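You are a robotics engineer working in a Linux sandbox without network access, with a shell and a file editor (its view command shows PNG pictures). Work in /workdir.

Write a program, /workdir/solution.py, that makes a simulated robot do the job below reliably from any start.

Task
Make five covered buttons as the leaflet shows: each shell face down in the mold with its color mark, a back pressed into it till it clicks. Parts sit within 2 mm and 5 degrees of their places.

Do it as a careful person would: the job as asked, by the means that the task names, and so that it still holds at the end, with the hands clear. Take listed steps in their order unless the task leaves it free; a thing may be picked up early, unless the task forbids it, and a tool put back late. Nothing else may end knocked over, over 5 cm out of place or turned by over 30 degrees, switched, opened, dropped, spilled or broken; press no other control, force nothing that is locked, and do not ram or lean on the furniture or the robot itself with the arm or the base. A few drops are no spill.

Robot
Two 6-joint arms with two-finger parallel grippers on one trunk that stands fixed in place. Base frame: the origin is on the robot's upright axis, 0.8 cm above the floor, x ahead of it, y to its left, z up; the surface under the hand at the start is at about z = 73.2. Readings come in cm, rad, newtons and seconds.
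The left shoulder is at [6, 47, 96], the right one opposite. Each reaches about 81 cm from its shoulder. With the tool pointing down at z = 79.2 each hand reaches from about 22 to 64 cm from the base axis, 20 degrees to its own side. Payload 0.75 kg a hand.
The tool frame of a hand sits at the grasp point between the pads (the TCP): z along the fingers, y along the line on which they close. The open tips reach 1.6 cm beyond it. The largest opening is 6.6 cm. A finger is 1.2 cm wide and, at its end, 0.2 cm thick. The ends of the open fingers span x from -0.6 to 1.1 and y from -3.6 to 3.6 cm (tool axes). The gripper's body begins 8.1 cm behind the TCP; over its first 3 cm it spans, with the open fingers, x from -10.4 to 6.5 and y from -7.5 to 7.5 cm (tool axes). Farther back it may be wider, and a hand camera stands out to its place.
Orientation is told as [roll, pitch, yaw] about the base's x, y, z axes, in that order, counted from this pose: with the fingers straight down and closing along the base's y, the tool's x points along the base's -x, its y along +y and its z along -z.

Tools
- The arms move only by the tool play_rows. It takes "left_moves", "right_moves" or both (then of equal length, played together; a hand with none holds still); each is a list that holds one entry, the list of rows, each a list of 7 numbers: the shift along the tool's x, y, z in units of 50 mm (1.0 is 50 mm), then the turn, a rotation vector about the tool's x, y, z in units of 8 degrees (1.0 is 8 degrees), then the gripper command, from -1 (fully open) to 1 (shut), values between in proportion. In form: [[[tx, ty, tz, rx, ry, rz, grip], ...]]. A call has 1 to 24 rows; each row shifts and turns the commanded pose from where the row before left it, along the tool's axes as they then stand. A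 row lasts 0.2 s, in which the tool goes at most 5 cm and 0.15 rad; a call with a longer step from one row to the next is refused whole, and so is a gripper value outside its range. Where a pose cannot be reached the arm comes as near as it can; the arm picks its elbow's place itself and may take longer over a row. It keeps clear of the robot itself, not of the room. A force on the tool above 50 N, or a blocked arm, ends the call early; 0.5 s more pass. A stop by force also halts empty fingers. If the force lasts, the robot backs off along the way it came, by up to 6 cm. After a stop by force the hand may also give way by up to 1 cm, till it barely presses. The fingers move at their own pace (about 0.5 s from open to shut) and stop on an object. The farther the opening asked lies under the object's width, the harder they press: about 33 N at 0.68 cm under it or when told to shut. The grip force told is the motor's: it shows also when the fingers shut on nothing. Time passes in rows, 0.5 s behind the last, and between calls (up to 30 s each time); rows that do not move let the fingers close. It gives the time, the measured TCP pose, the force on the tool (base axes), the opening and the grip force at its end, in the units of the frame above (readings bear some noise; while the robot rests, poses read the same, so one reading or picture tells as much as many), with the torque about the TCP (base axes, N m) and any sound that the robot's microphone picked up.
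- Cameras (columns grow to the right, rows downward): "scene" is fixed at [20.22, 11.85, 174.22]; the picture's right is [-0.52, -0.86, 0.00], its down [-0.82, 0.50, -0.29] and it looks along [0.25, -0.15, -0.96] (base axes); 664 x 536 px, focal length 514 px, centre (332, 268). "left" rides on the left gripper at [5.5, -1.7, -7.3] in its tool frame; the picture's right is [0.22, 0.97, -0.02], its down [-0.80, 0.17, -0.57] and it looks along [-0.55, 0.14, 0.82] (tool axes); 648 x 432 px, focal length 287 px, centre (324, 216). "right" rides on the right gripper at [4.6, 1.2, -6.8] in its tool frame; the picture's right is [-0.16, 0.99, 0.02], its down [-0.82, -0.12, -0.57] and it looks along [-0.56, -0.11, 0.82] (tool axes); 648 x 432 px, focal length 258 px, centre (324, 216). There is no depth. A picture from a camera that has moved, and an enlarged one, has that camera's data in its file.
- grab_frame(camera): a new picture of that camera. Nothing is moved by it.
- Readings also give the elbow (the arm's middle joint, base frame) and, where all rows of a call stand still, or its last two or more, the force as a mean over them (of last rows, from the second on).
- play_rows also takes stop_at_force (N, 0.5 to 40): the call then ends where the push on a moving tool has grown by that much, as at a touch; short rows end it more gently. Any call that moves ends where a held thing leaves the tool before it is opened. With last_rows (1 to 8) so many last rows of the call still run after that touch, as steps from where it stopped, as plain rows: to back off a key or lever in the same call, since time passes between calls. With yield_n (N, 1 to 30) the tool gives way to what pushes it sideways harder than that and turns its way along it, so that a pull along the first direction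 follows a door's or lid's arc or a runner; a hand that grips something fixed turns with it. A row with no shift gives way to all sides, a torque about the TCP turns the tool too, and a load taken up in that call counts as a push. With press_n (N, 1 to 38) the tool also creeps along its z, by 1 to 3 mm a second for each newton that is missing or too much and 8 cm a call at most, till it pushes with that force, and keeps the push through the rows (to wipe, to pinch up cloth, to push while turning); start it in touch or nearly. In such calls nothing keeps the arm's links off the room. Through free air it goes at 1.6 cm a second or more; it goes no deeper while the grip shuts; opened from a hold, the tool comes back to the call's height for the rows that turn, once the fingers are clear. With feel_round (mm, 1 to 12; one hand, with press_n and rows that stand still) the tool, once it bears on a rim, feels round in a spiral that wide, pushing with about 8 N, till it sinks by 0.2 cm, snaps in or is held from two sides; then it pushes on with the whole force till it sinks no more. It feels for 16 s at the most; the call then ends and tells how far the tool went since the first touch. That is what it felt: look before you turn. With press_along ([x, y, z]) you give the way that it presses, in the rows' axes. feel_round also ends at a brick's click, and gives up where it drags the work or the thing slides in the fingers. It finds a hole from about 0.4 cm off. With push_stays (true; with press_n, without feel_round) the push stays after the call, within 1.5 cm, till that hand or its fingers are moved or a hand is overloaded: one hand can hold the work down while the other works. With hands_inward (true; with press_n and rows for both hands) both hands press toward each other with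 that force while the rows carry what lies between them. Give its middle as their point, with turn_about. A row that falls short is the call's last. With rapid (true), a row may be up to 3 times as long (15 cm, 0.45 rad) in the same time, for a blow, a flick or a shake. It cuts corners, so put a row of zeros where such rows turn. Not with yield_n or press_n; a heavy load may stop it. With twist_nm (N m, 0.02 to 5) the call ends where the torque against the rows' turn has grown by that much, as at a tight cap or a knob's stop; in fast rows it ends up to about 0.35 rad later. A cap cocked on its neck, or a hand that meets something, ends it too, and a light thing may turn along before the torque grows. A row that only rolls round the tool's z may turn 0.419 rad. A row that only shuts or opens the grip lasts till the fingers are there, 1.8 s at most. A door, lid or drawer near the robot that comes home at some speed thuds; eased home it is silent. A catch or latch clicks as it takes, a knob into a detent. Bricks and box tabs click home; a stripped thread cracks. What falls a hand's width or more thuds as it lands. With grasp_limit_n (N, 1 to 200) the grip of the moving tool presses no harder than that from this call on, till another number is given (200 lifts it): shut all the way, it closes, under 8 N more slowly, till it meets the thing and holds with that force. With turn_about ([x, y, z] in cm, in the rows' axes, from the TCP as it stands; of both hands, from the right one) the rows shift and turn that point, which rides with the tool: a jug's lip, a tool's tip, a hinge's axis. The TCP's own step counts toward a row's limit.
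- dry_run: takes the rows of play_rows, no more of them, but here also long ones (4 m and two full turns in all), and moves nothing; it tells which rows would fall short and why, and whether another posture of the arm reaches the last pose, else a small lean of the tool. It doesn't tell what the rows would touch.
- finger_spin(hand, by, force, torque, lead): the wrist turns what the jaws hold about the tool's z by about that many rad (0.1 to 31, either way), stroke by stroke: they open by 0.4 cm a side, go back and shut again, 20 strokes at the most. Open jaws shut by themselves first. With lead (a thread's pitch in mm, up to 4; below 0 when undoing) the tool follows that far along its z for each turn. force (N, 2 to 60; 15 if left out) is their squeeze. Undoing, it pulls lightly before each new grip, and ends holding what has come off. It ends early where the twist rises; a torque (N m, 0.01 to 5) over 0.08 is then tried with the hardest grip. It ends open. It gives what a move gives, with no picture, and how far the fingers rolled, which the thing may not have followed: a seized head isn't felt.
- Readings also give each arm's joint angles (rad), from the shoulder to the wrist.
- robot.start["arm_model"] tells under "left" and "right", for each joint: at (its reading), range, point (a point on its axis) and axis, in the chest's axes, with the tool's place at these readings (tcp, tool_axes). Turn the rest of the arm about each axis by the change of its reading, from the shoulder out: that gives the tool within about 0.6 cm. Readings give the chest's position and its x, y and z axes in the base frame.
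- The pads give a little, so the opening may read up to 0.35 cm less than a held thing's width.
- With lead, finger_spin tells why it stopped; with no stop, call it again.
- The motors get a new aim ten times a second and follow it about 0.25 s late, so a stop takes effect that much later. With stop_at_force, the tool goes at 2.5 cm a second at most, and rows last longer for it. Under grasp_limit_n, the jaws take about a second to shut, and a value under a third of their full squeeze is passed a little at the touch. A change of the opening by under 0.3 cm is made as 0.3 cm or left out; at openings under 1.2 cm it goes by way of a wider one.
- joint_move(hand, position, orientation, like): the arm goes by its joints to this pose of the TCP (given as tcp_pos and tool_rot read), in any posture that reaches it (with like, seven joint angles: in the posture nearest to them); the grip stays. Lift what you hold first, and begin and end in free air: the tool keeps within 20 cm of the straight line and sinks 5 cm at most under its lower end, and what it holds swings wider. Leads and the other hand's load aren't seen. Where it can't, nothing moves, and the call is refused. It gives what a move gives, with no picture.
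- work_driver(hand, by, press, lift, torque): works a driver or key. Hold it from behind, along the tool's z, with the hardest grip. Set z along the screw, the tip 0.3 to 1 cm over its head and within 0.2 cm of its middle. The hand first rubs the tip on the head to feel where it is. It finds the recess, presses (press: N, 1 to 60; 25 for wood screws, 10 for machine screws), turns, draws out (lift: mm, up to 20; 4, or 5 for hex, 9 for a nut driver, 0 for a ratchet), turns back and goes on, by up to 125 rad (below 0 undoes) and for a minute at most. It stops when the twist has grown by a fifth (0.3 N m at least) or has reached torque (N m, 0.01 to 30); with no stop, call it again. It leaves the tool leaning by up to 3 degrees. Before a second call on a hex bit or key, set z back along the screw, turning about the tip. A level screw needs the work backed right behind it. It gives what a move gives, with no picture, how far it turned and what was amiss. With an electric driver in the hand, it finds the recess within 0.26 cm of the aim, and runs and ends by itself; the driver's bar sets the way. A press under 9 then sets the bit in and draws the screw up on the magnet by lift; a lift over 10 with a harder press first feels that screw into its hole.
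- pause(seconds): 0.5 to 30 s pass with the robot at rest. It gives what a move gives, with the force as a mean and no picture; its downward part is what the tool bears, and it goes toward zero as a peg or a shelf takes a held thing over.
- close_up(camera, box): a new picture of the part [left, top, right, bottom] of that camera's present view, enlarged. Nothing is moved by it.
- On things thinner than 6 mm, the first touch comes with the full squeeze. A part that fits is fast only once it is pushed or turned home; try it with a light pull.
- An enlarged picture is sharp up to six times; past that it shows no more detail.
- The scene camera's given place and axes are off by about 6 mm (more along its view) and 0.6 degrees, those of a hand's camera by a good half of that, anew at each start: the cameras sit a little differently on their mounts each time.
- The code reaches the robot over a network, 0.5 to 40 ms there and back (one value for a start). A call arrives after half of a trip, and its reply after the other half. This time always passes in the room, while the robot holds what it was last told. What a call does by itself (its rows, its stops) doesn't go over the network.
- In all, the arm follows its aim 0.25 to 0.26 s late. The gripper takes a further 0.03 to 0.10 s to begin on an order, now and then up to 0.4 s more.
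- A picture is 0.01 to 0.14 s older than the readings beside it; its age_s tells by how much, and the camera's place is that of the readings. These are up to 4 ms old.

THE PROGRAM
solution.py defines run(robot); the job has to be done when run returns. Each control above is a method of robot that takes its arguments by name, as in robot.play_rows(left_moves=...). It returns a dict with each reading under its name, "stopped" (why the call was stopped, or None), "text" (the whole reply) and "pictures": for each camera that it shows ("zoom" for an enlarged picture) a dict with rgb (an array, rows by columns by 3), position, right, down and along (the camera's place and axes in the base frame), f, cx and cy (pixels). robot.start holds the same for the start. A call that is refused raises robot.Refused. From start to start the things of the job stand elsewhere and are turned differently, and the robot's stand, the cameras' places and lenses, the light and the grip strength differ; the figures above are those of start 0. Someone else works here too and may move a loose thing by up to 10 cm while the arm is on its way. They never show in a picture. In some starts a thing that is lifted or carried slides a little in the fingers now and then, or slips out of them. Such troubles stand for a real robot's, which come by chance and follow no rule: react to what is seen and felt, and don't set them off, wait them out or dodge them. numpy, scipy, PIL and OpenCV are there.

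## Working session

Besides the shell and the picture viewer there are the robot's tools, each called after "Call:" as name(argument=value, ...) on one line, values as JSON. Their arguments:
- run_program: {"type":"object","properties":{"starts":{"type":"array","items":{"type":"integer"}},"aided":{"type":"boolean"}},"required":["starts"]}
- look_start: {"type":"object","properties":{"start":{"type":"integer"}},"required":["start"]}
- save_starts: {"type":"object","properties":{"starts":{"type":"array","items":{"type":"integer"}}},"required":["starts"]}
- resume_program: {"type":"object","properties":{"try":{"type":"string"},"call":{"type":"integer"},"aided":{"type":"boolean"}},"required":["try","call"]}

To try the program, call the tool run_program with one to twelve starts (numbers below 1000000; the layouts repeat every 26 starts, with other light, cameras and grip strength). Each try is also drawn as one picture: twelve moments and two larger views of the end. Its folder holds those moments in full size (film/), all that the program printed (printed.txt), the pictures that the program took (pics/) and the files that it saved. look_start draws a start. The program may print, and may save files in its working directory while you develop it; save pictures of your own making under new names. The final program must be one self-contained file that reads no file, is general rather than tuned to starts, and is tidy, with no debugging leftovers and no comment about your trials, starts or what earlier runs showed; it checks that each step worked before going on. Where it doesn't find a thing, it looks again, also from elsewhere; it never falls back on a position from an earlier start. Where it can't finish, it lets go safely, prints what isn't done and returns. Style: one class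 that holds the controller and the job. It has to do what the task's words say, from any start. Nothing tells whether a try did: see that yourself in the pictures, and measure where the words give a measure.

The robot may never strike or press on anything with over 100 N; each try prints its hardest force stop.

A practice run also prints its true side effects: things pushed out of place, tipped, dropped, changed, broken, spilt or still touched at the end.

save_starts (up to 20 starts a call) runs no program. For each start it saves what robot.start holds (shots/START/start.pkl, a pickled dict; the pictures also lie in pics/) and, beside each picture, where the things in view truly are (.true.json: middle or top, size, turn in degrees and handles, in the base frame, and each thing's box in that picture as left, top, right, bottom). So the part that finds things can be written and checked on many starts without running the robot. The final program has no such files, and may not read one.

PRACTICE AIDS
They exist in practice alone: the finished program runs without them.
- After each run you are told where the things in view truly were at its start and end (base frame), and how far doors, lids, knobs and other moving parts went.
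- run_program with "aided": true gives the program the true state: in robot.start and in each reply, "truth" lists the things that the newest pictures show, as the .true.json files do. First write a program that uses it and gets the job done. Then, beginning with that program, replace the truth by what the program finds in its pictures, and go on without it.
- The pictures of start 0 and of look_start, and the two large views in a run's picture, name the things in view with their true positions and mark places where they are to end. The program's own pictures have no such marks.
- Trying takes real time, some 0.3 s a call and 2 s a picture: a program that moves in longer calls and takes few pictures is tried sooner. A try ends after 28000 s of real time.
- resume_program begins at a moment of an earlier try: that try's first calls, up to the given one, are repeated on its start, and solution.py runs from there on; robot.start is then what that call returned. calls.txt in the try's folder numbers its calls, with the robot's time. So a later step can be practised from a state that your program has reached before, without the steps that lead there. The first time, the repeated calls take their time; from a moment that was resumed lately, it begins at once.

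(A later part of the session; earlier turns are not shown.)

```bash
cd /workdir; mkdir -p v dev; cat > dev/mont.py <<'E'
import sys
from PIL import Image, ImageDraw
def mont(files,out,cols=3,w=664):
    ims=[Image.open(f).convert('RGB') if isinstance(f,str) else Image.fromarray(f) for f in files]
    ims=[i.resize((w,int(i.height*w/i.width)),Image.LANCZOS) for i in ims]
    h=max(i.height for i in ims)
    M=Image.new('RGB',(w*cols,h*((len(ims)+cols-1)//cols)))
    for k,i in enumerate(ims):
        if isinstance(files[k],str): ImageDraw.Draw(i).text((3,3),files[k][-40:],fill=(255,255,0))
        M.paste(i,((k%cols)*w,(k//cols)*h))
    M.save(out)
if __name__=='__main__':
    mont(sys.argv[4:],sys.argv[1],int(sys.argv[2]),int(sys.argv[3]))
E
python3 dev/mont.py v/a.png 3 664 shots/{1,2,3,4,5,6,7,8,9}/pics/000_scene.png
python3 - <<'E'
import json,pickle
for s in range(32):
    t=json.load(open(f'shots/{s}/pics/000_scene.true.json'))['things']
    d=pickle.load(open(f'shots/{s}/start.pkl','rb'))
    print(s,d['left_tcp_pos'],d['right_tcp_pos'],d['chest position'],d['pictures']['scene']['position'],[p['f'] for p in d['pictures'].values()],d['arm_model']['left']['point'][1])
    print('   ',' | '.join(f"{x['name'].replace('button ','')[:8]} {x['centre']} {x['size'][0]}"+(f" T{x['tilt']}" if x['tilt'] else '')+(f" Y{x['yaw']}" if 'mold' in x['name'] else '') for x in t))
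E
```

```text
0 [33.19, 12.04, 100.78] [36.23, -20.55, 104.04] [-0.02, -0.02, 96.0] [ 20.22  11.85 174.22] [513.7, 258.5, 286.8] [6.0, 47.0, 0.0]
    mold blo [45.6, 4.1, 74.6] 27.9 Y-76.0 | shell [44.6, 33.1, 75.3] 2.9 | shell [38.3, 22.8, 75.3] 3.8 | shell [53.7, 30.1, 75.3] 4.8 | shell [36.3, 31.1, 75.3] 3.8 | shell [46.6, 24.8, 75.3] 2.9 | small ba [65.1, -27.9, 74.8] 2.3 | medium b [62.0, -24.3, 74.8] 3.2 | large ba [44.4, -16.2, 74.8] 4.2 | medium b [45.7, -28.7, 74.4] 3.2 T25 | small ba [54.5, -30.2, 74.8] 2.3 | shell bo [44.6, 31.1, 74.0] 21.4 | backs bo [57.3, -20.3, 73.7] 20.5
1 [28.16, 6.34, 106.75] [38.98, -31.14, 98.83] [-0.0, 0.01, 96.01] [ 41.92  69.61 136.01] [627.5, 294.7, 264.3] [6.0, 47.0, 0.0]
    mold blo [48.9, -3.1, 75.6] 28.2 Y-100.0 | shell [59.6, 23.8, 76.3] 2.9 | shell [49.4, 17.3, 76.3] 3.8 | shell [67.2, 17.4, 76.3] 4.8 | shell [50.8, 25.3, 76.3] 3.8 | shell [58.2, 15.7, 76.3] 2.9 | small ba [37.3, -33.4, 75.7] 2.3 | medium b [40.7, -35.6, 75.7] 3.2 | large ba [56.0, -38.1, 75.7] 4.2 | medium b [40.1, -21.4, 75.7] 3.2 | small ba [39.5, -25.3, 75.7] 2.3 | backs bo [49.3, -30.1, 74.6] 19.7
2 [32.45, 13.98, 105.42] [35.93, -21.16, 106.31] [-0.01, -0.02, 96.0] [ 31.46  11.24 175.9 ] [654.1, 278.5, 319.3] [6.0, 47.0, 0.0]
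    mold blo [49.3, 1.7, 76.1] 29.1 Y-97.0 | shell [58.4, 29.3, 76.6] 3.0 | shell [49.1, 21.7, 76.6] 3.9 | shell [65.7, 23.3, 76.6] 5.0 | shell [50.1, 30.2, 76.6] 3.9 | shell [57.4, 20.8, 76.6] 3.0 | small ba [55.6, -35.3, 76.2] 2.4 | medium b [37.6, -28.0, 75.2] 3.3 | large ba [61.4, -24.7, 76.2] 4.4 | medium b [43.4, -32.6, 76.2] 3.3 | small ba [53.0, -27.8, 76.2] 2.4 | backs bo [53.0, -25.9, 75.0] 19.8 | shell bo [57.8, 27.4, 75.3] 21.4
3 [32.77, 12.91, 101.97] [33.03, -12.28, 101.1] [-0.01, -0.01, 96.02] [ 10.53   0.89 206.61] [736.3, 280.6, 308.3] [6.0, 47.0, 0.0]
    mold blo [44.3, 3.9, 74.6] 28.2 Y-82.0 | shell [46.4, 32.6, 75.3] 2.9 | shell [39.7, 24.2, 75.3] 3.8 | shell [54.3, 29.1, 75.3] 4.8 | shell [38.7, 31.6, 75.3] 3.8 | shell [47.4, 25.2, 75.3] 2.9 | small ba [66.2, -17.0, 74.7] 2.3 | medium b [49.9, -30.1, 74.7] 3.2 | large ba [62.2, -25.6, 74.7] 4.2 | medium b [41.9, -31.8, 74.5] 3.2 T39 | small ba [55.9, -28.7, 74.7] 2.3 | backs bo [53.9, -21.8, 73.6] 18.8 | shell bo [46.3, 30.9, 73.9] 18.7
4 [36.45, 20.33, 102.59] [32.59, -13.4, 101.07] [-0.0, 0.0, 96.0] [ 31.17 -47.87 160.73] [652.3, 281.8, 259.3] [6.0, 47.0, 0.0]
    mold blo [46.0, 7.0, 76.1] 28.2 Y-77.0 | shell [45.2, 36.0, 76.9] 2.9 | shell [39.4, 25.8, 76.9] 3.8 | shell [53.9, 32.7, 76.9] 4.8 | shell [37.4, 34.2, 76.9] 3.8 | shell [47.2, 27.6, 76.9] 2.9 | small ba [50.5, -23.0, 76.3] 2.3 | medium b [46.8, -15.7, 76.3] 3.2 | large ba [63.9, -25.5, 76.3] 4.2 | medium b [45.2, -26.9, 75.3] 3.2 | small ba [58.8, -22.3, 76.3] 2.3 | shell bo [45.3, 34.1, 75.5] 21.6 | backs bo [60.0, -20.6, 75.1] 19.6
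5 [27.07, 10.16, 106.17] [32.63, -13.41, 103.98] [-0.01, 0.02, 95.99] [ 12.62  58.31 145.3 ] [556.0, 277.1, 281.2] [6.0, 47.0, 0.0]
    mold blo [45.0, 7.4, 75.2] 26.3 Y-76.0 | shell [44.0, 36.3, 76.1] 2.7 | shell [37.9, 26.5, 76.1] 3.6 | shell [52.7, 33.5, 76.1] 4.5 | shell [36.0, 34.3, 76.1] 3.6 | shell [45.9, 28.5, 76.1] 2.7 | small ba [64.2, -23.3, 75.5] 2.2 | medium b [57.1, -26.3, 75.5] 3.0 | large ba [65.1, -13.4, 75.5] 4.0 | medium b [43.3, -19.0, 74.5] 3.0 | small ba [44.5, -25.7, 74.5] 2.2 | backs bo [58.9, -19.1, 74.4] 19.7 | shell bo [44.0, 34.5, 74.7] 20.1
6 [28.34, 4.97, 104.86] [44.49, -25.87, 99.02] [0.01, 0.01, 96.01] [ 18.21   7.25 171.68] [521.7, 257.0, 303.1] [6.0, 47.0, 0.0]
    mold blo [46.8, -2.1, 76.4] 29.8 Y-88.0 | shell [51.5, 26.5, 76.9] 3.1 | shell [43.0, 17.8, 76.9] 4.0 | shell [60.1, 21.9, 76.9] 5.1 | shell [42.6, 26.1, 76.9] 4.0 | shell [51.8, 18.2, 76.9] 3.1 | small ba [42.6, -32.6, 76.5] 2.5 | medium b [57.3, -35.8, 76.5] 3.4 | large ba [61.4, -25.1, 76.5] 4.5 | medium b [52.7, -37.5, 76.5] 3.4 | small ba [44.7, -40.2, 75.5] 2.5 | backs bo [53.4, -28.4, 75.3] 19.4 | shell bo [51.1, 24.6, 75.6] 20.7 | leaflet [77.7, -0.7, 87.4] 39.8
7 [34.31, 7.57, 96.78] [36.94, -19.32, 102.99] [0.0, -0.01, 96.0] [ 34.49  16.4  173.09] [594.6, 289.2, 313.3] [6.0, 47.0, 0.0]
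    mold blo [54.1, 0.1, 74.6] 26.1 Y-88.0 | shell [58.8, 28.7, 75.2] 2.7 | shell [50.7, 20.0, 75.2] 3.5 | shell [67.1, 24.0, 75.2] 4.5 | shell [50.4, 28.3, 75.2] 3.5 | shell [59.2, 20.4, 75.2] 2.7 | small ba [55.9, -33.4, 74.8] 2.2 | medium b [74.9, -29.1, 73.8] 3.0 | large ba [49.7, -36.0, 74.8] 3.9 | medium b [48.7, -27.3, 74.6] 3.0 T41 | small ba [46.7, -19.7, 73.8] 2.2 | shell bo [58.5, 26.8, 73.9] 20.8 | backs bo [60.8, -26.2, 73.7] 19.9
8 [34.62, 6.46, 101.81] [33.89, -29.11, 106.87] [0.01, -0.01, 96.0] [ 31.7   16.86 176.79] [589.2, 308.0, 297.7] [6.0, 47.0, 0.0]
    mold blo [47.8, -7.4, 76.4] 28.5 Y-104.0 | shell [60.3, 18.8, 77.1] 2.9 | shell [49.7, 12.8, 77.1] 3.9 | shell [67.4, 11.9, 77.1] 4.9 | shell [51.7, 20.9, 77.1] 3.9 | shell [58.3, 10.7, 77.1] 2.9 | small ba [31.4, -39.1, 75.5] 2.3 | medium b [38.1, -32.8, 76.5] 3.3 | large ba [56.7, -35.2, 76.5] 4.3 | medium b [37.8, -43.9, 75.5] 3.3 | small ba [48.5, -42.3, 76.5] 2.3 | backs bo [48.3, -35.3, 75.4] 19.5 | shell bo [59.5, 17.1, 75.7] 20.8
9 [34.89, 4.15, 95.55] [32.81, -25.89, 107.21] [0.0, -0.0, 96.0] [ 33.16   9.85 171.38] [551.6, 263.2, 278.4] [6.0, 47.0, 0.0]
    mold blo [49.8, -8.4, 75.5] 26.3 Y-96.0 | shell [58.1, 19.2, 76.1] 2.7 | shell [49.1, 12.6, 76.1] 3.6 | shell [66.9, 13.5, 76.1] 4.5 | shell [49.9, 20.0, 76.1] 3.6 | shell [58.0, 11.5, 76.1] 2.7 | small ba [56.6, -43.1, 75.6] 2.2 | medium b [42.4, -43.2, 75.6] 3.0 | large ba [47.3, -43.5, 75.6] 4.0 | medium b [45.3, -30.4, 75.6] 3.0 | small ba [40.0, -28.6, 74.7] 2.2 | shell bo [58.2, 17.3, 74.9] 18.7 | backs bo [52.1, -37.1, 74.6] 19.7
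10 [34.56, 6.57, 99.22] [37.09, -30.77, 103.07] [0.0, -0.0, 96.0] [ 25.46  65.21 116.14] [695.2, 280.8, 311.2] [6.0, 47.0, 0.0]
    mold blo [44.8, -10.7, 75.7] 28.6 Y-87.0 | shell [49.3, 17.9, 76.5] 3.0 | shell [41.1, 9.3, 76.5] 3.9 | shell [57.9, 13.4, 76.5] 4.9 | shell [40.7, 17.5, 76.5] 3.9 | shell [49.7, 9.7, 76.5] 3.0 | small ba [50.2, -43.5, 75.9] 2.4 | medium b [43.3, -45.5, 75.9] 3.3 | large ba [60.6, -34.1, 75.9] 4.3 | medium b [55.7, -46.0, 75.9] 3.3 | small ba [37.5, -28.3, 74.9] 2.4 | shell bo [49.0, 16.0, 75.1] 20.5 | backs bo [52.5, -37.5, 74.8] 19.2 | folded y [46.1, 45.0, 77.4] 18.9
11 [33.98, 9.3, 100.49] [42.32, -28.64, 101.62] [-0.0, -0.0, 96.01] [ 22.07  25.99 173.35] [601.7, 282.4, 268.0] [6.0, 47.0, 0.0]
    mold blo [45.5, 0.9, 76.5] 29.2 Y-85.0 | shell [49.1, 29.5, 77.3] 3.0 | shell [41.6, 21.1, 77.3] 4.0 | shell [57.3, 25.5, 77.3] 5.0 | shell [40.9, 28.8, 77.3] 4.0 | shell [49.7, 21.8, 77.3] 3.0 | small ba [40.4, -33.6, 75.6] 2.4 | medium b [47.9, -33.1, 76.6] 3.3 | large ba [55.2, -32.2, 76.6] 4.4 | medium b [41.7, -17.8, 76.6] 3.3 | small ba [63.8, -29.1, 76.6] 2.4 | backs bo [53.2, -25.1, 75.4] 19.4 | shell bo [48.9, 27.7, 75.8] 19.4
12 [32.35, 14.2, 105.41] [42.46, -26.76, 98.52] [0.01, 0.0, 96.0] [ 30.27  12.9  176.51] [604.9, 292.6, 258.3] [6.0, 47.0, 0.0]
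    mold blo [49.1, 4.9, 75.1] 26.1 Y-93.0 | shell [56.6, 32.8, 75.9] 2.7 | shell [47.9, 25.2, 75.9] 3.5 | shell [64.1, 27.5, 75.9] 4.5 | shell [48.4, 33.3, 75.9] 3.5 | shell [56.1, 24.7, 75.9] 2.7 | small ba [46.9, -33.1, 75.4] 2.2 | medium b [42.2, -23.2, 75.4] 3.0 | large ba [62.1, -24.0, 75.4] 3.9 | medium b [40.9, -27.7, 75.4] 3.0 | small ba [53.7, -31.5, 75.4] 2.2 | backs bo [53.3, -25.4, 74.3] 19.9 | shell bo [56.1, 31.0, 74.6] 20.4
13 [34.19, 8.39, 100.28] [24.08, -66.49, 104.37] [0.01, 0.02, 96.0] [ 19.18  15.41 183.97] [624.1, 321.2, 257.2] [6.0, 47.0, 0.0]
    mold blo [48.3, 1.0, 75.3] 28.3 Y-82.0 | shell [50.1, 29.9, 76.0] 2.9 | shell [43.2, 20.6, 76.0] 3.8 | shell [58.5, 26.1, 76.0] 4.9 | shell [42.1, 28.7, 76.0] 3.8 | shell [51.3, 21.7, 76.0] 2.9 | small ba [49.1, -33.1, 75.5] 2.3 | medium b [59.0, -33.6, 75.5] 3.2 | large ba [64.9, -20.5, 75.5] 4.3 | medium b [42.6, -19.4, 74.5] 3.2 | small ba [71.4, -24.2, 74.5] 2.3 | shell bo [50.0, 28.0, 74.7] 20.5
14 [34.69, 6.0, 102.24] [30.92, -16.96, 108.44] [0.01, -0.01, 96.0] [ 23.92  11.49 173.35] [510.1, 297.6, 316.7] [6.0, 47.0, 0.0]
    mold blo [43.7, -3.7, 75.8] 26.4 Y-83.0 | shell [47.8, 25.2, 76.5] 2.7 | shell [40.1, 16.7, 76.5] 3.6 | shell [56.6, 21.7, 76.5] 4.5 | shell [39.3, 24.2, 76.5] 3.6 | shell [48.7, 17.7, 76.5] 2.7 | small ba [59.0, -37.4, 76.0] 2.2 | medium b [45.4, -35.1, 76.0] 3.0 | large ba [61.5, -25.4, 76.0] 4.0 | medium b [42.6, -26.4, 76.0] 3.0 | small ba [57.3, -33.2, 76.0] 2.2 | shell bo [47.6, 23.5, 75.2] 18.9 | backs bo [53.8, -29.2, 74.9] 19.2
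15 [31.61, 15.73, 103.96] [26.34, -11.82, 107.72] [-0.01, 0.0, 96.0] [ 35.4  -25.59 171.37] [584.4, 262.0, 275.3] [6.0, 47.0, 0.0]
    mold blo [55.4, 4.1, 74.9] 26.1 Y-86.0 | shell [59.1, 32.8, 75.7] 2.7 | shell [50.9, 24.1, 75.7] 3.5 | shell [68.0, 28.7, 75.7] 4.5 | shell [50.5, 32.9, 75.7] 3.5 | shell [59.7, 24.8, 75.7] 2.7 | small ba [48.5, -14.4, 74.1] 2.2 | medium b [54.3, -29.4, 75.1] 3.0 | large ba [66.0, -30.2, 75.1] 3.9 | medium b [55.8, -16.0, 75.1] 3.0 | small ba [53.4, -25.6, 75.1] 2.2 | shell bo [58.8, 31.0, 74.4] 20.1
16 [35.0, 68.92, 105.1] [30.17, -18.36, 107.19] [-0.01, -0.0, 95.98] [ 24.34  73.48 172.93] [736.3, 307.9, 291.9] [6.0, 47.0, 0.0]
    mold blo [52.8, -0.6, 76.4] 29.4 Y-93.0 | shell [60.2, 27.2, 77.1] 3.0 | shell [51.4, 19.9, 77.1] 4.0 | shell [67.9, 22.1, 77.1] 5.0 | shell [51.8, 27.7, 77.1] 4.0 | shell [59.8, 19.5, 77.1] 3.0 | small ba [43.1, -24.0, 75.5] 2.4 | medium b [53.6, -37.7, 76.1] 3.4 T22 | large ba [65.2, -25.1, 76.5] 4.4 | medium b [49.2, -21.2, 76.5] 3.4 | small ba [62.6, -35.9, 76.5] 2.4 | folded y [59.8, 54.6, 78.0] 18.9 | folded y [60.9, 54.9, 75.8] 18.9 | backs bo [56.8, -27.4, 75.3] 18.6
17 [39.31, 13.71, 97.23] [36.92, -19.52, 102.94] [0.0, -0.01, 96.0] [  4.89  59.52 188.5 ] [736.3, 276.7, 294.9] [6.0, 47.0, 0.0]
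    mold blo [46.8, 0.9, 74.6] 27.9 Y-85.0 | shell [50.2, 29.5, 75.3] 2.9 | shell [42.3, 21.3, 75.3] 3.8 | shell [58.7, 25.8, 75.3] 4.8 | shell [41.6, 28.8, 75.3] 3.8 | shell [50.8, 22.0, 75.3] 2.9 | small ba [44.8, -32.7, 74.8] 2.3 | medium b [67.3, -13.8, 73.8] 3.2 | large ba [57.6, -30.8, 74.8] 4.2 | medium b [45.8, -20.2, 74.8] 3.2 | small ba [43.1, -24.9, 74.8] 2.3 | shell bo [49.9, 27.8, 74.0] 18.8 | backs bo [54.2, -24.6, 73.7] 18.5 | leaflet [78.3, 8.3, 85.5] 38.9
18 [39.49, 60.66, 95.47] [31.69, -27.24, 107.1] [0.01, 0.03, 96.0] [ 30.3   71.65 167.78] [736.3, 308.9, 270.7] [6.0, 47.0, 0.0]
    mold blo [48.0, -11.1, 76.3] 25.9 Y-104.0 | shell [60.6, 15.1, 77.0] 2.7 | shell [50.6, 8.7, 77.0] 3.5 | shell [66.9, 8.2, 77.0] 4.4 | shell [52.6, 17.1, 77.0] 3.5 | shell [58.5, 6.7, 77.0] 2.7 | small ba [36.6, -32.9, 76.5] 2.1 | medium b [48.8, -32.5, 76.5] 3.0 | large ba [39.9, -45.2, 76.5] 3.9 | medium b [37.3, -28.6, 76.5] 3.0 | small ba [43.1, -45.8, 76.5] 2.1 | folded y [65.3, 41.9, 78.1] 18.9 | backs bo [47.0, -38.1, 75.5] 19.2 | folded y [66.3, 42.0, 76.0] 18.9
19 [32.0, 14.88, 101.75] [34.0, -9.13, 101.51] [0.01, -0.01, 96.0] [ 20.25  29.36 169.52] [551.1, 257.8, 294.4] [6.0, 47.0, 0.0]
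    mold blo [43.5, 8.4, 74.7] 25.9 Y-81.0 | shell [44.9, 37.3, 75.4] 2.7 | shell [38.4, 27.8, 75.4] 3.5 | shell [53.2, 33.5, 75.4] 4.4 | shell [37.1, 36.1, 75.4] 3.5 | shell [46.2, 29.1, 75.4] 2.7 | small ba [50.8, -24.5, 74.9] 2.1 | medium b [52.5, -11.0, 74.9] 3.0 | large ba [59.1, -21.4, 74.9] 3.9 | medium b [42.4, -14.4, 74.9] 3.0 | small ba [66.5, -13.3, 73.9] 2.1 | backs bo [53.0, -17.0, 73.8] 19.4 | shell bo [44.8, 35.4, 74.1] 20.8
20 [33.18, 11.98, 104.17] [35.96, -21.1, 99.35] [0.01, 0.01, 96.0] [ 25.85  12.34 175.67] [519.9, 323.7, 261.4] [6.0, 47.0, 0.0]
    mold blo [46.6, 0.4, 75.9] 29.6 Y-95.0 | shell [55.2, 28.0, 76.6] 3.1 | shell [46.1, 20.9, 76.6] 4.0 | shell [62.6, 22.6, 76.6] 5.1 | shell [46.9, 28.8, 76.6] 4.0 | shell [54.4, 20.1, 76.6] 3.1 | small ba [41.8, -27.5, 76.0] 2.4 | medium b [47.3, -33.7, 76.0] 3.4 | large ba [53.4, -35.4, 76.0] 4.4 | medium b [37.5, -31.6, 76.0] 3.4 | small ba [40.3, -20.8, 76.0] 2.4 | backs bo [49.6, -26.5, 74.8] 19.8 | shell bo [54.6, 26.3, 75.2] 19.9
21 [34.24, 8.27, 103.19] [22.95, -67.58, 107.91] [0.01, 0.01, 95.99] [ 35.59 -42.54 191.8 ] [658.5, 266.3, 275.6] [6.0, 47.0, 0.0]
    mold blo [55.6, -3.4, 76.3] 26.5 Y-82.0 | shell [57.4, 25.5, 77.0] 2.7 | shell [50.8, 16.3, 77.0] 3.6 | shell [65.5, 21.7, 77.0] 4.5 | shell [49.6, 24.4, 77.0] 3.6 | shell [58.6, 17.4, 77.0] 2.7 | small ba [55.8, -28.5, 76.4] 2.2 | medium b [72.7, -36.9, 76.4] 3.0 | large ba [55.6, -36.1, 76.4] 4.0 | medium b [65.0, -38.6, 76.4] 3.0 | small ba [56.0, -20.1, 76.4] 2.2 | shell bo [57.3, 23.7, 75.7] 20.5
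22 [36.97, 19.41, 102.43] [32.63, -13.4, 103.97] [0.03, 0.0, 96.0] [-48.01  85.96 197.59] [736.3, 267.7, 316.0] [6.0, 47.0, 0.0]
    mold blo [44.0, 6.2, 74.8] 27.5 Y-88.0 | shell [49.1, 34.6, 75.7] 2.8 | shell [41.6, 26.7, 75.7] 3.7 | shell [56.6, 30.2, 75.7] 4.7 | shell [41.4, 34.4, 75.7] 3.7 | shell [49.3, 26.9, 75.7] 2.8 | small ba [44.1, -28.1, 75.0] 2.3 | medium b [53.8, -29.4, 75.0] 3.2 | large ba [36.6, -15.3, 74.5] 4.1 T15 | medium b [61.3, -24.8, 75.0] 3.2 | small ba [39.8, -28.0, 75.0] 2.3 | shell bo [48.8, 32.8, 74.3] 19.2 | backs bo [50.5, -20.6, 73.9] 19.0
23 [32.49, 13.79, 100.03] [36.04, -21.04, 103.34] [-0.0, -0.0, 95.99] [ 17.33  18.2  170.97] [521.7, 287.8, 310.7] [6.0, 47.0, 0.0]
    mold blo [46.4, 3.1, 74.6] 30.1 Y-90.0 | shell [52.2, 31.5, 75.4] 3.1 | shell [43.9, 23.0, 75.4] 4.1 | shell [60.2, 26.5, 75.4] 5.2 | shell [43.9, 31.5, 75.4] 4.1 | shell [52.3, 23.1, 75.4] 3.1 | small ba [45.8, -29.9, 74.7] 2.5 | medium b [52.4, -17.6, 74.7] 3.4 | large ba [60.9, -31.9, 74.7] 4.5 | medium b [42.2, -18.4, 74.7] 3.4 | small ba [40.7, -33.4, 74.3] 2.5 T41 | backs bo [52.0, -23.4, 73.5] 18.6 | shell bo [51.9, 29.6, 73.9] 21.1
24 [28.39, 4.7, 105.03] [34.57, -23.45, 102.39] [0.01, 0.01, 95.99] [ 27.58 -39.85 172.47] [515.8, 285.1, 290.1] [6.0, 47.0, 0.0]
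    mold blo [45.8, -7.6, 75.5] 29.4 Y-84.0 | shell [48.7, 21.1, 76.2] 3.0 | shell [41.5, 12.4, 76.2] 4.0 | shell [56.9, 17.2, 76.2] 5.0 | shell [40.7, 20.3, 76.2] 4.0 | shell [49.5, 13.3, 76.2] 3.0 | small ba [55.3, -40.7, 75.6] 2.4 | medium b [64.6, -37.1, 75.6] 3.4 | large ba [42.5, -42.1, 75.6] 4.4 | medium b [40.5, -31.7, 75.5] 3.4 T41 | small ba [39.7, -24.9, 75.3] 2.4 T52 | backs bo [54.1, -33.4, 74.5] 19.0 | shell bo [48.5, 19.3, 74.8] 19.8
25 [38.62, 15.53, 96.25] [32.08, -14.68, 105.09] [-0.01, -0.03, 95.99] [ 13.38  76.56 118.93] [724.6, 293.2, 319.7] [6.0, 47.0, 0.0]
    mold blo [45.9, 1.8, 76.1] 26.8 Y-80.0 | shell [46.7, 30.7, 76.9] 2.8 | shell [40.4, 21.2, 76.9] 3.6 | shell [54.9, 27.1, 76.9] 4.6 | shell [39.0, 29.3, 76.9] 3.6 | shell [48.1, 22.6, 76.9] 2.8 | small ba [43.7, -34.8, 75.3] 2.2 | medium b [51.5, -32.8, 76.2] 3.1 | large ba [65.9, -28.8, 76.2] 4.0 | medium b [49.6, -22.2, 76.2] 3.1 | small ba [40.7, -16.0, 75.3] 2.2 | shell bo [46.6, 28.8, 75.5] 20.6 | backs bo [58.6, -25.3, 75.1] 19.2 | leaflet [79.4, 7.7, 88.5] 43.6
26 [33.54, 10.83, 98.59] [26.9, -10.25, 105.86] [0.01, 0.02, 96.0] [ 20.05  19.09 172.68] [517.8, 287.5, 309.6] [6.0, 47.0, 0.0]
    mold blo [45.6, 4.1, 74.6] 27.9 Y-76.0 | shell [44.6, 33.1, 75.3] 2.9 | shell [38.3, 22.8, 75.3] 3.8 | shell [53.7, 30.1, 75.3] 4.8 | shell [36.3, 31.1, 75.3] 3.8 | shell [46.6, 24.8, 75.3] 2.9 | small ba [65.1, -27.9, 74.8] 2.3 | medium b [62.0, -24.3, 74.8] 3.2 | large ba [44.4, -16.2, 74.8] 4.2 | medium b [45.2, -28.8, 74.3] 3.2 T19 | small ba [54.5, -30.2, 74.8] 2.3 | shell bo [44.6, 31.1, 74.0] 21.4 | backs bo [57.3, -20.3, 73.7] 20.5
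27 [34.75, 5.38, 95.65] [36.19, -20.8, 104.12] [-0.02, -0.0, 96.01] [ 19.81  10.6  174.13] [656.9, 282.1, 278.8] [6.0, 47.0, 0.0]
    mold blo [48.9, -3.1, 75.6] 28.2 Y-100.0 | shell [59.6, 23.8, 76.3] 2.9 | shell [49.4, 17.3, 76.3] 3.8 | shell [67.2, 17.4, 76.3] 4.8 | shell [50.8, 25.3, 76.3] 3.8 | shell [58.2, 15.7, 76.3] 2.9 | small ba [37.3, -33.4, 75.7] 2.3 | medium b [40.7, -35.6, 75.7] 3.2 | large ba [56.0, -38.1, 75.7] 4.2 | medium b [40.1, -21.4, 75.7] 3.2 | small ba [39.5, -25.3, 75.7] 2.3 | backs bo [49.3, -30.1, 74.6] 19.7 | shell bo [58.9, 22.0, 74.9] 20.4
28 [34.18, 8.41, 100.72] [37.2, -18.79, 100.84] [-0.01, -0.01, 96.0] [ 19.03  62.6  190.94] [736.3, 311.8, 268.5] [6.0, 47.0, 0.0]
    mold blo [49.3, 1.7, 76.1] 29.1 Y-97.0 | shell [58.4, 29.3, 76.6] 3.0 | shell [49.1, 21.7, 76.6] 3.9 | shell [65.7, 23.3, 76.6] 5.0 | shell [50.1, 30.2, 76.6] 3.9 | shell [57.4, 20.8, 76.6] 3.0 | small ba [55.6, -35.3, 76.2] 2.4 | medium b [37.6, -28.0, 75.2] 3.3 | large ba [61.4, -24.7, 76.2] 4.4 | medium b [43.4, -32.6, 76.2] 3.3 | small ba [53.0, -27.8, 76.2] 2.4 | backs bo [53.0, -25.9, 75.0] 19.8 | shell bo [57.8, 27.4, 75.3] 21.4
29 [38.48, 15.85, 97.48] [31.61, -15.75, 103.93] [-0.01, -0.01, 95.97] [ 14.47  39.11 160.9 ] [570.6, 319.1, 280.9] [6.0, 47.0, 0.0]
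    mold blo [44.3, 3.9, 74.6] 28.2 Y-82.0 | shell [46.4, 32.6, 75.3] 2.9 | shell [39.7, 24.2, 75.3] 3.8 | shell [54.3, 29.1, 75.3] 4.8 | shell [38.7, 31.6, 75.3] 3.8 | shell [47.4, 25.2, 75.3] 2.9 | small ba [66.2, -17.0, 74.7] 2.3 | medium b [49.9, -30.1, 74.7] 3.2 | large ba [62.2, -25.6, 74.7] 4.2 | medium b [41.9, -31.8, 74.5] 3.2 T39 | small ba [55.9, -28.7, 74.7] 2.3 | shell bo [46.3, 30.9, 73.9] 18.7 | backs bo [53.9, -21.8, 73.6] 18.8 | leaflet [77.0, 11.2, 85.9] 40.6
30 [36.98, 19.36, 100.61] [26.27, -12.01, 108.32] [-0.01, -0.02, 96.0] [ -1.74  68.31 121.11] [705.7, 319.9, 301.0] [6.0, 47.0, 0.0]
    mold blo [46.0, 7.0, 76.1] 28.2 Y-77.0 | shell [45.2, 36.0, 76.9] 2.9 | shell [39.4, 25.8, 76.9] 3.8 | shell [53.9, 32.7, 76.9] 4.8 | shell [37.4, 34.2, 76.9] 3.8 | shell [47.2, 27.6, 76.9] 2.9 | small ba [50.5, -23.0, 76.3] 2.3 | medium b [46.8, -15.7, 76.3] 3.2 | large ba [63.9, -25.5, 76.3] 4.2 | medium b [45.2, -26.9, 75.3] 3.2 | small ba [58.8, -22.3, 76.3] 2.3 | shell bo [45.3, 34.1, 75.5] 21.6
31 [33.21, 11.98, 102.03] [33.26, -11.62, 100.56] [-0.01, 0.01, 96.02] [ 21.3   26.72 168.17] [510.8, 301.9, 303.2] [6.0, 47.0, 0.0]
    mold blo [45.0, 7.4, 75.2] 26.3 Y-76.0 | shell [44.0, 36.3, 76.1] 2.7 | shell [37.9, 26.5, 76.1] 3.6 | shell [52.7, 33.5, 76.1] 4.5 | shell [36.0, 34.3, 76.1] 3.6 | shell [45.9, 28.5, 76.1] 2.7 | small ba [64.2, -23.3, 75.5] 2.2 | medium b [57.1, -26.3, 75.5] 3.0 | large ba [65.1, -13.4, 75.5] 4.0 | medium b [43.3, -19.0, 74.5] 3.0 | small ba [44.5, -25.7, 74.5] 2.2 | shell bo [44.0, 34.4, 74.7] 20.1 | backs bo [58.9, -19.1, 74.4] 19.7
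```

View /workdir/v/a.png

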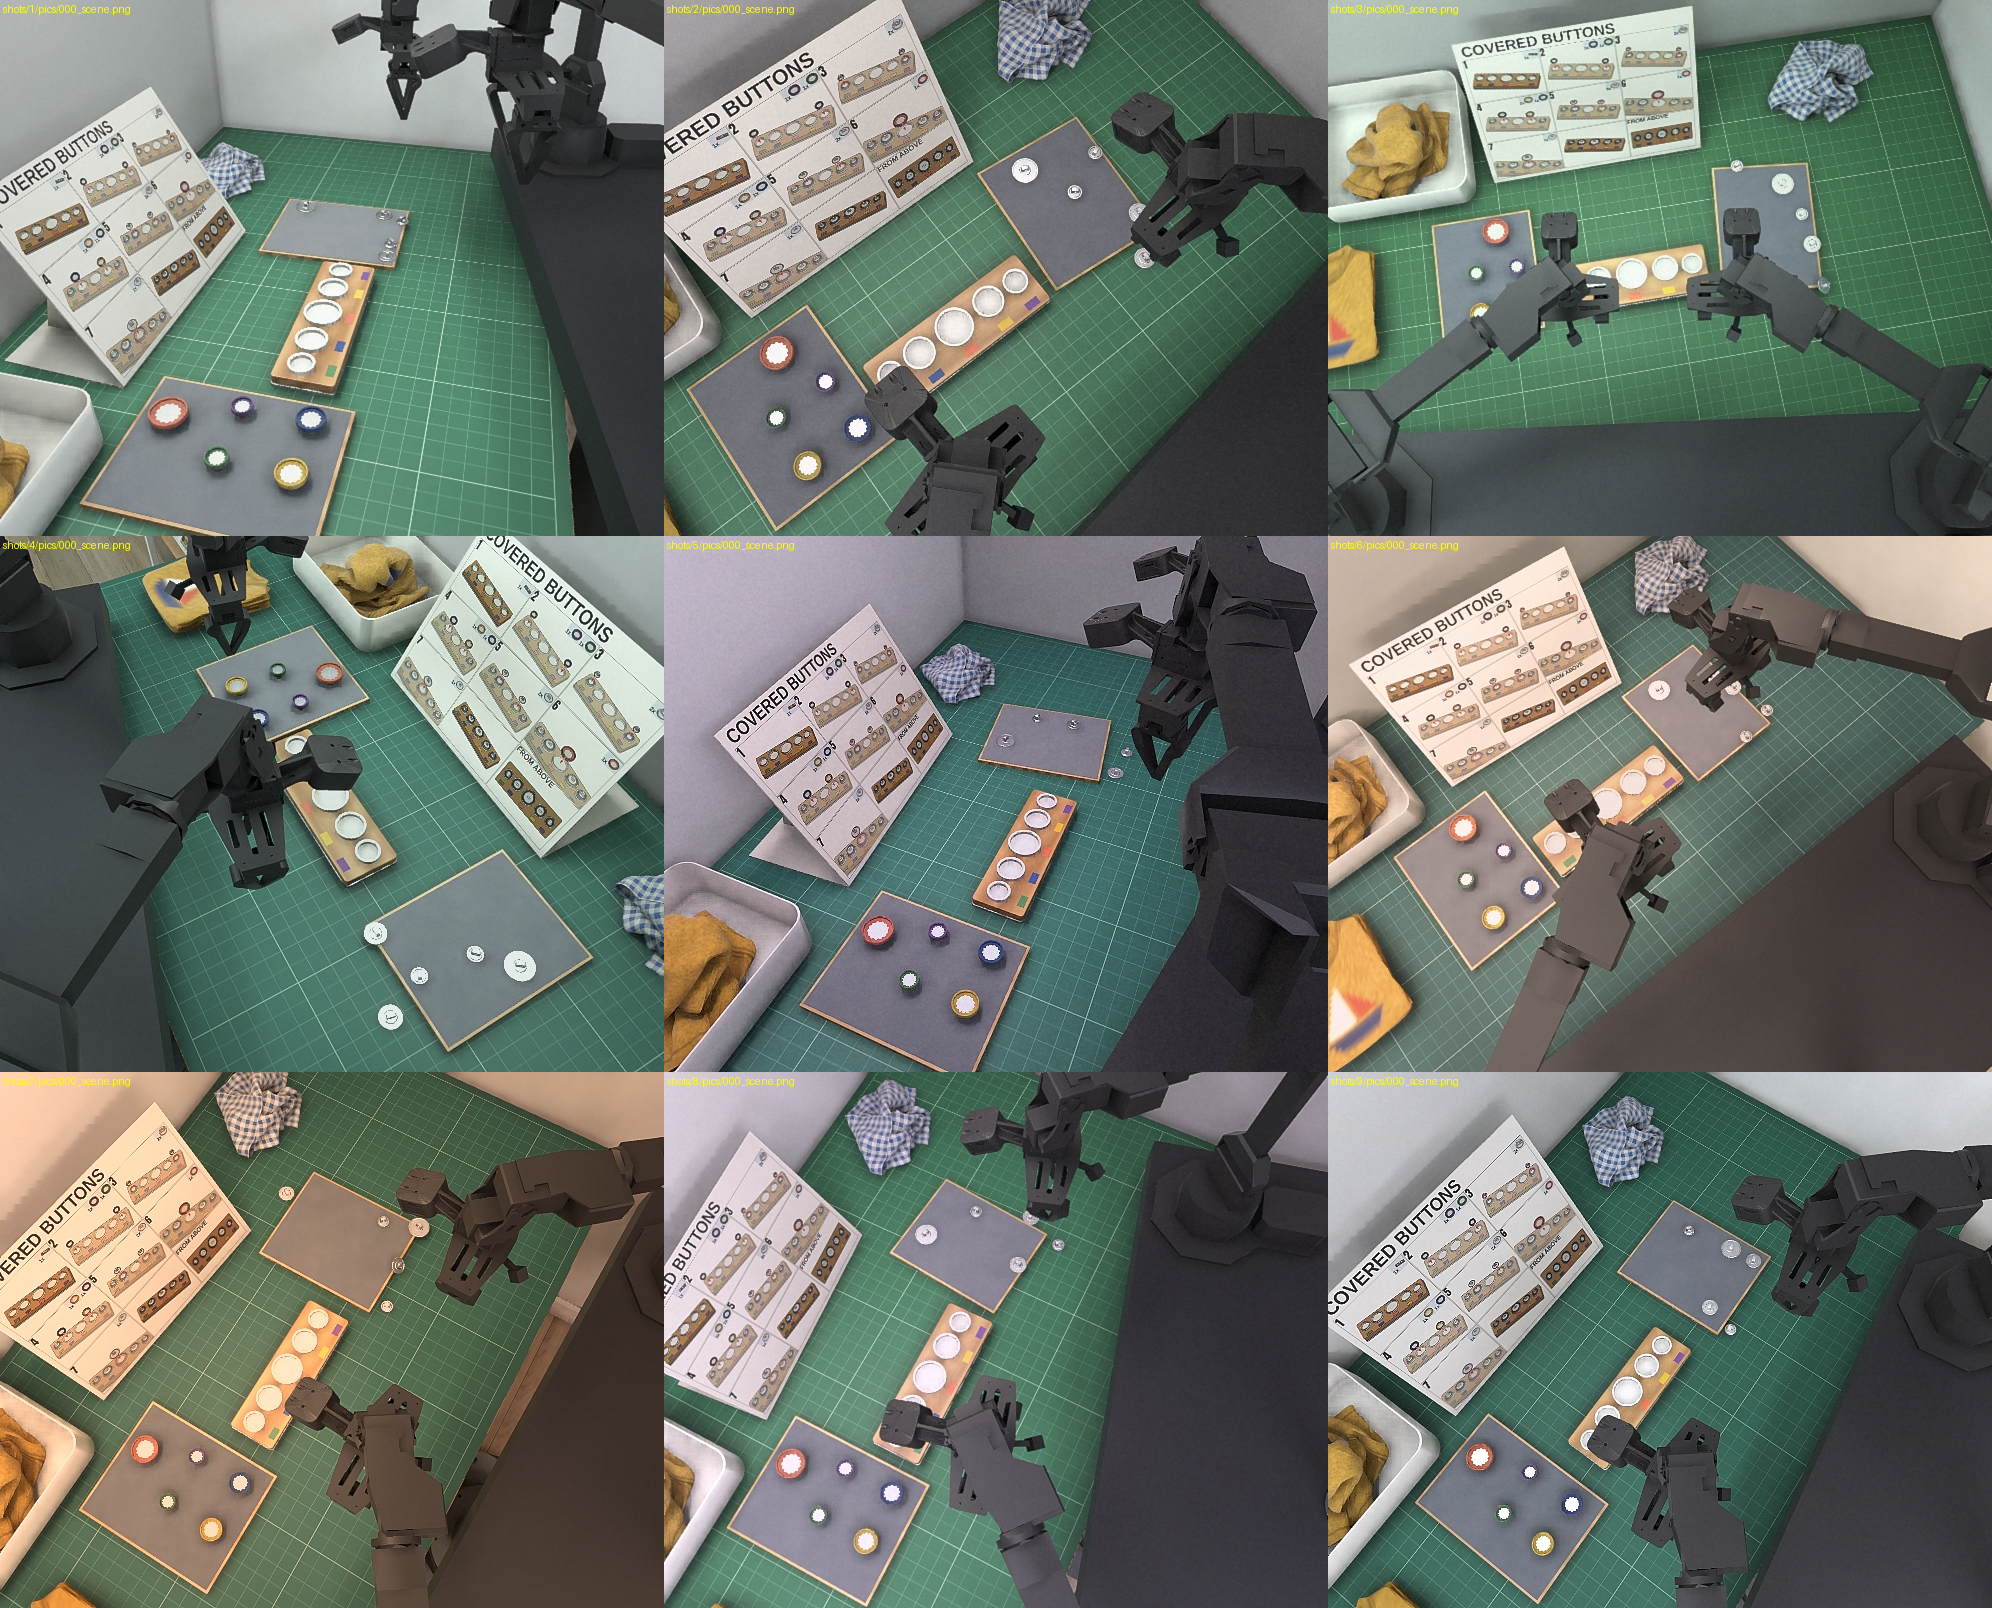

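```bash
cd /workdir; cat > solution.py <<'E'
import numpy as np
def proj(p,X):
    d=np.array(X)-p['position']; z=d@p['along']
    return np.array([p['cx']+p['f']*(d@p['right'])/z,p['cy']+p['f']*(d@p['down'])/z])
def run(robot):
    p=robot.start['pictures']['scene']
    def cu(c,w):
        h=w*536/664
        b=[int(max(0,c[0]-w/2)),int(max(0,c[1]-h/2)),int(min(664,c[0]+w/2)),int(min(536,c[1]+h/2))]
        r=robot.close_up(camera='scene',box=b)
        z=r['pictures']['zoom']; print(b,{k:(v if k!='rgb' else v.shape) for k,v in z.items()}, list(r.keys()))
    cu((245,95),260)
    cu((190,70),130);cu((300,60),130);cu((200,140),130);cu((310,120),130)
    cu((330,270),110);cu((170,255),110);cu((450,200),110);cu((480,260),110)
    print(robot.start['truth'])
    r=robot.play_rows(left_moves=[[[0,0,0,0,0,0,1]]*4],right_moves=[[[0,0,0,0,0,0,0]]*4])
    print(r['text'],r['pictures'].keys())
    r=robot.grab_frame(camera='left');print(r['text'],r.keys())
    r=robot.grab_frame(camera='right')
    r=robot.pause(seconds=0.5);print(r['text'])
    r=robot.dry_run(left_moves=[[[-10,0,3,0,0,0,1]]]);print(r)
E
```

```text
(no output)
```

Call:
run_program(starts=[3], aided=true)

```text
start 3: the program ran to its end; ended at 3 s after 14 calls; force stops 0; side effects: none; picture: runs/003_start3/film.png
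truly, at the start (base frame, cm): mold block middle [44.3, 3.9, 74.6], turned -82.0 degrees; button shell middle [46.4, 32.6, 75.3], turned -82.0 degrees; button shell middle [39.7, 24.2, 75.3], turned -82.0 degrees; button shell middle [54.3, 29.1, 75.3], turned -82.0 degrees; button shell middle [38.7, 31.6, 75.3], turned -82.0 degrees; button shell middle [47.4, 25.2, 75.3], turned -82.0 degrees; small button back middle [66.2, -17.0, 74.7], turned -67.0 degrees; medium button back middle [49.9, -30.1, 74.7], turned 116.0 degrees; large button back middle [62.2, -25.6, 74.7], turned -38.0 degrees; medium button back middle [41.9, -31.8, 74.5], turned 123.0 degrees; small button back middle [55.9, -28.7, 74.7], turned 131.0 degrees; backs board middle [53.9, -21.8, 73.6], turned -89.0 degrees; shell board middle [46.3, 30.9, 73.9], turned -82.0 degrees
truly, at the end (base frame, cm): mold block middle [44.3, 3.9, 74.6], turned -82.0 degrees; button shell middle [46.4, 32.6, 75.3], turned -82.0 degrees; button shell middle [39.7, 24.2, 75.3], turned -82.0 degrees; button shell middle [54.3, 29.1, 75.3], turned -82.0 degrees; button shell middle [38.7, 31.6, 75.3], turned -82.0 degrees; button shell middle [47.4, 25.2, 75.3], turned -82.0 degrees; small button back middle [66.2, -17.0, 74.7], turned -67.0 degrees; medium button back middle [49.9, -30.1, 74.7], turned 116.0 degrees; large button back middle [62.2, -25.6, 74.7], turned -38.0 degrees; medium button back middle [41.9, -31.8, 74.5], turned 123.0 degrees; small button back middle [55.9, -28.7, 74.7], turned 131.0 degrees; backs board middle [53.9, -21.8, 73.6], turned -89.0 degrees; shell board middle [46.3, 30.9, 73.9], turned -82.0 degrees
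.004]
right_contact_force: [-2.2, -2.0, -1.3]
right_mean force: [-2.07, -2.09, -1.51]
right_torque: [0.02, -0.15, 0.0]
right_gripper_width: 3.29
right_gripper_force: 0.1
right_joint angles: [0.909, 0.295, 0.0, 1.34, 0.002, 1.524, 0.906]
right_elbow: [14.79, -35.59, 123.0]
chest position: [-0.01, -0.01, 96.02]
chest axes: [[1.0, 0.0, 0.0], [0.0, 1.0, 0.0], [0.0, 0.0, 1.0]]
{'stopped': None, 'text': 'left hand would fall short: row 1 (row 1: the arm is stretched; short by 32.9 cm and 0.0 rad; no clear posture reaches the last pose from here)', 'left hand would fall short': 'row 1 (row 1: the arm is stretched; short by 32.9 cm and 0.0 rad; no clear posture reaches the last pose from here)', 'truth': [{'name': 'mold block', 'centre': [44.3, 3.9, 74.6], 'size': [28.2, 9.0, 2.9], 'yaw': -82.0, 'tilt': 0, 'foot_top_z': [73.1, 76.0]}, {'name': 'button shell', 'centre': [46.4, 32.6, 75.3], 'size': [2.9, 2.9, 1.1], 'yaw': -82.0, 'tilt': 0, 'foot_top_z': [74.8, 75.9]}, {'name': 'button shell', 'centre': [39.7, 24.2, 75.3], 'size': [3.8, 3.8, 1.1], 'yaw': -82.0, 'tilt': 0, 'foot_top_z': [74.8, 75.9]}, {'name': 'button shell', 'centre': [54.3, 29.1, 75.3], 'size': [4.8, 4.8, 1.1], 'yaw': -82.0, 'tilt': 0, 'foot_top_z': [74.8, 75.9]}, {'name': 'button shell', 'centre': [38.7, 31.6, 75.3], 'size': [3.8, 3.8, 1.1], 'yaw': -82.0, 'tilt': 0, 'foot_top_z': [74.8, 75.9]}, {'name': 'button shell', 'centre': [47.4, 25.2, 75.3], 'size': [2.9, 2.9, 1.1], 'yaw': -82.0, 'tilt': 0, 'foot_top_z': [74.8, 75.9]}, {'name': 'small button back', 'centre': [66.2, -17.0, 74.7], 'size': [2.3, 2.3, 1.3], 'yaw': -67.0, 'tilt': 0, 'foot_top_z': [74.0, 75.4]}, {'name': 'medium button back', 'centre': [49.9, -30.1, 74.7], 'size': [3.2, 3.2, 1.3], 'yaw': 116.0, 'tilt': 0, 'foot_top_z': [74.0, 75.4]}, {'name': 'large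 button back', 'centre': [62.2, -25.6, 74.7], 'size': [4.2, 4.2, 1.3], 'yaw': -38.0, 'tilt': 0, 'foot_top_z': [74.0, 75.4]}, {'name': 'medium button back', 'centre': [41.9, -31.8, 74.5], 'size': [3.2, 3.2, 1.3], 'yaw': 123.0, 'tilt': 39, 'foot_top_z': [72.7, 76.4]}, {'name': 'small button back', 'centre': [55.9, -28.7, 74.7], 'size': [2.3, 2.3, 1.3], 'yaw': 131.0, 'tilt': 0, 'foot_top_z': [74.0, 75.4]}, {'name': 'backs board', 'centre': [53.9, -21.8, 73.6], 'size': [18.8, 25.0, 0.9], 'yaw': -89.0, 'tilt': 0, 'foot_top_z': [73.1, 74.0]}, {'name': 'shell board', 'centre': [46.3, 30.9, 73.9], 'size': [18.7, 23.1, 1.7], 'yaw': -82.0, 'tilt': 0, 'foot_top_z': [73.1, 74.8]}], 'pictures': {}}
```

```bash
cd /workdir; ls -R runs/003_start3 | head -60; cat runs/003_start3/calls.txt; cut -c1-600 runs/003_start3/printed.txt | sed -n '1,2p;11,60p'
```

```text
runs/003_start3:
calls.txt
film
film.png
pics
printed.txt
solution.py

runs/003_start3/film:
00_0s.png
01_0s.png
02_0s.png
03_0s.png
04_0s.png
05_0s.png
06_3s.png
07_3s.png
08_3s.png
09_3s.png
10_3s.png
11_3s.png

runs/003_start3/pics:
000_left.json
000_left.png
000_right.json
000_right.png
000_scene.json
000_scene.png
001_zoom.json
001_zoom.png
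002_zoom.json
002_zoom.png
003_zoom.json
003_zoom.png
004_zoom.json
004_zoom.png
005_zoom.json
005_zoom.png
006_zoom.json
006_zoom.png
007_zoom.json
007_zoom.png
008_zoom.json
008_zoom.png
009_zoom.json
009_zoom.png
011_left.json
011_left.png
012_right.json
012_right.png
1 0.1 s close_up
2 0.1 s close_up
3 0.1 s close_up
4 0.2 s close_up
5 0.2 s close_up
6 0.2 s close_up
7 0.2 s close_up
8 0.3 s close_up
9 0.3 s close_up
10 2.0 s play_rows
11 2.0 s grab_frame
12 2.0 s grab_frame
13 3.1 s pause
14 3.1 s dry_run
[115, 0, 375, 199] {'position': array([ 10.53,   0.89, 206.61]), 'right': array([-0.0484, -0.9988,  0.    ]), 'down': array([-0.9637,  0.0467, -0.2628]), 'along': array([ 0.2625, -0.0127, -0.9649]), 'f': 1880.5, 'cx': 554.2, 'cy': 684.4, 'age_s': 0.087, 'rgb': (536, 664, 3)} ['stopped', 'text', '2.55 times; it has an f, cx and cy of its own', 'truth', 'pictures']
[125, 17, 255, 122] {'position': array([ 10.53,   0.89, 206.61]), 'right': array([-0.0484, -0.9988,  0.    ]), 'down': array([-0.9637,  0.0467, -0.2628]), 'along': array([ 0.2625, -0.0127, -0.9649]), 'f': 3758.8, 'cx': 1056.9, 'cy': 1281.3, 'age_s': 0.094, 'rgb': (536, 664, 3)} ['stopped', 'text', '5.10 times; it has an f, cx and cy of its own', 'truth', 'pictures']
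t: 2.0
left_tcp_pos: [32.77, 12.91, 101.97]
left_tool_rot: [0.01, 0.01, -0.003]
left_contact_force: [2.0, -2.3, 1.4]
left_mean force: [2.03, -2.49, 1.67]
left_torque: [0.2, 0.23, 0.02]
left_gripper_width: 0.0
left_gripper_force: 21.1
left_joint angles: [0.904, 0.267, 0.0, 1.351, 0.003, 1.538, 0.899]
left_elbow: [14.49, 36.31, 123.41]
right_tcp_pos: [33.02, -12.26, 101.1]
right_tool_rot: [-0.012, 0.01, 0.004]
right_contact_force: [-1.8, -3.2, -0.8]
right_mean force: [-2.06, -2.33, -1.58]
right_torque: [0.06, -0.17, -0.01]
right_gripper_width: 3.29
right_gripper_force: 0.1
right_joint angles: [0.909, 0.295, 0.0, 1.34, 0.002, 1.524, 0.906]
right_elbow: [14.79, -35.59, 123.0]
left joints allow a turn about the tool's z of: [3.84, -2.094]
right joints allow a turn about the tool's z of: [2.094, -3.84]
chest position: [-0.01, -0.01, 96.02]
chest axes: [[1.0, 0.0, 0.0], [0.0, 1.0, 0.0], [0.0, 0.0, 1.0]] dict_keys([])
taken dict_keys(['stopped', 'text', 'taken', 'truth', 'pictures'])
t: 3.1
left_tcp_pos: [32.77, 12.91, 101.97]
left_tool_rot: [0.01, 0.01, -0.003]
left_contact_force: [2.1, -2.5, 1.3]
left_mean force: [2.03, -2.07, 1.19]
left_torque: [0.18, 0.2, 0.0]
left_gripper_width: 0.0
left_gripper_force: 21.8
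left_joint angles: [0.904, 0.267, 0.0, 1.351, 0.003, 1.538, 0.899]
left_elbow: [14.49, 36.31, 123.41]
right_tcp_pos: [33.02, -12.26, 101.1]
right_tool_rot: [-0.012, 0.01, 0.004]
right_contact_force: [-2.2, -2.0, -1.3]
right_mean force: [-2.07, -2.09, -1.51]
right_torque: [0.02, -0.15, 0.0]
right_gripper_width: 3.29
right_gripper_force: 0.1
right_joint angles: [0.909, 0.295, 0.0, 1.34, 0.002, 1.524, 0.906]
right_elbow: [14.79, -35.59, 123.0]
chest position: [-0.01, -0.01, 96.02]
chest axes: [[1.0, 0.0, 0.0], [0.0, 1.0, 0.0], [0.0, 0.0, 1.0]]
{'stopped': None, 'text': 'left hand would fall short: row 1 (row 1: the arm is stretched; short by 32.9 cm and 0.0 rad; no clear posture reaches the last pose from here)', 'left hand would fall short': 'row 1 (row 1: the arm is stretched; short by 32.9 cm and 0.0 rad; no clear posture reaches the last pose from here)', 'truth': [{'name': 'mold block', 'centre': [44.3, 3.9, 74.6], 'size': [28.2, 9.0, 2.9], 'yaw': -82.0, 'tilt': 0, 'foot_top_z': [73.1, 76.0]}, {'name': 'button shell', 'centre': [46.4, 32.6, 75.3], 'size': [2.9, 2.9, 1.1], 'yaw': -82.0, 'tilt': 0, 'foot_top_z': [74.8, 75.9]}, {'
```

```bash
cd /workdir; python3 dev/mont.py v/a.png 3 664 runs/003_start3/pics/00[1-9]_zoom.png;  python3 dev/mont.py v/b.png 2 648 runs/003_start3/pics/01*.png
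```

```text
(no output)
```

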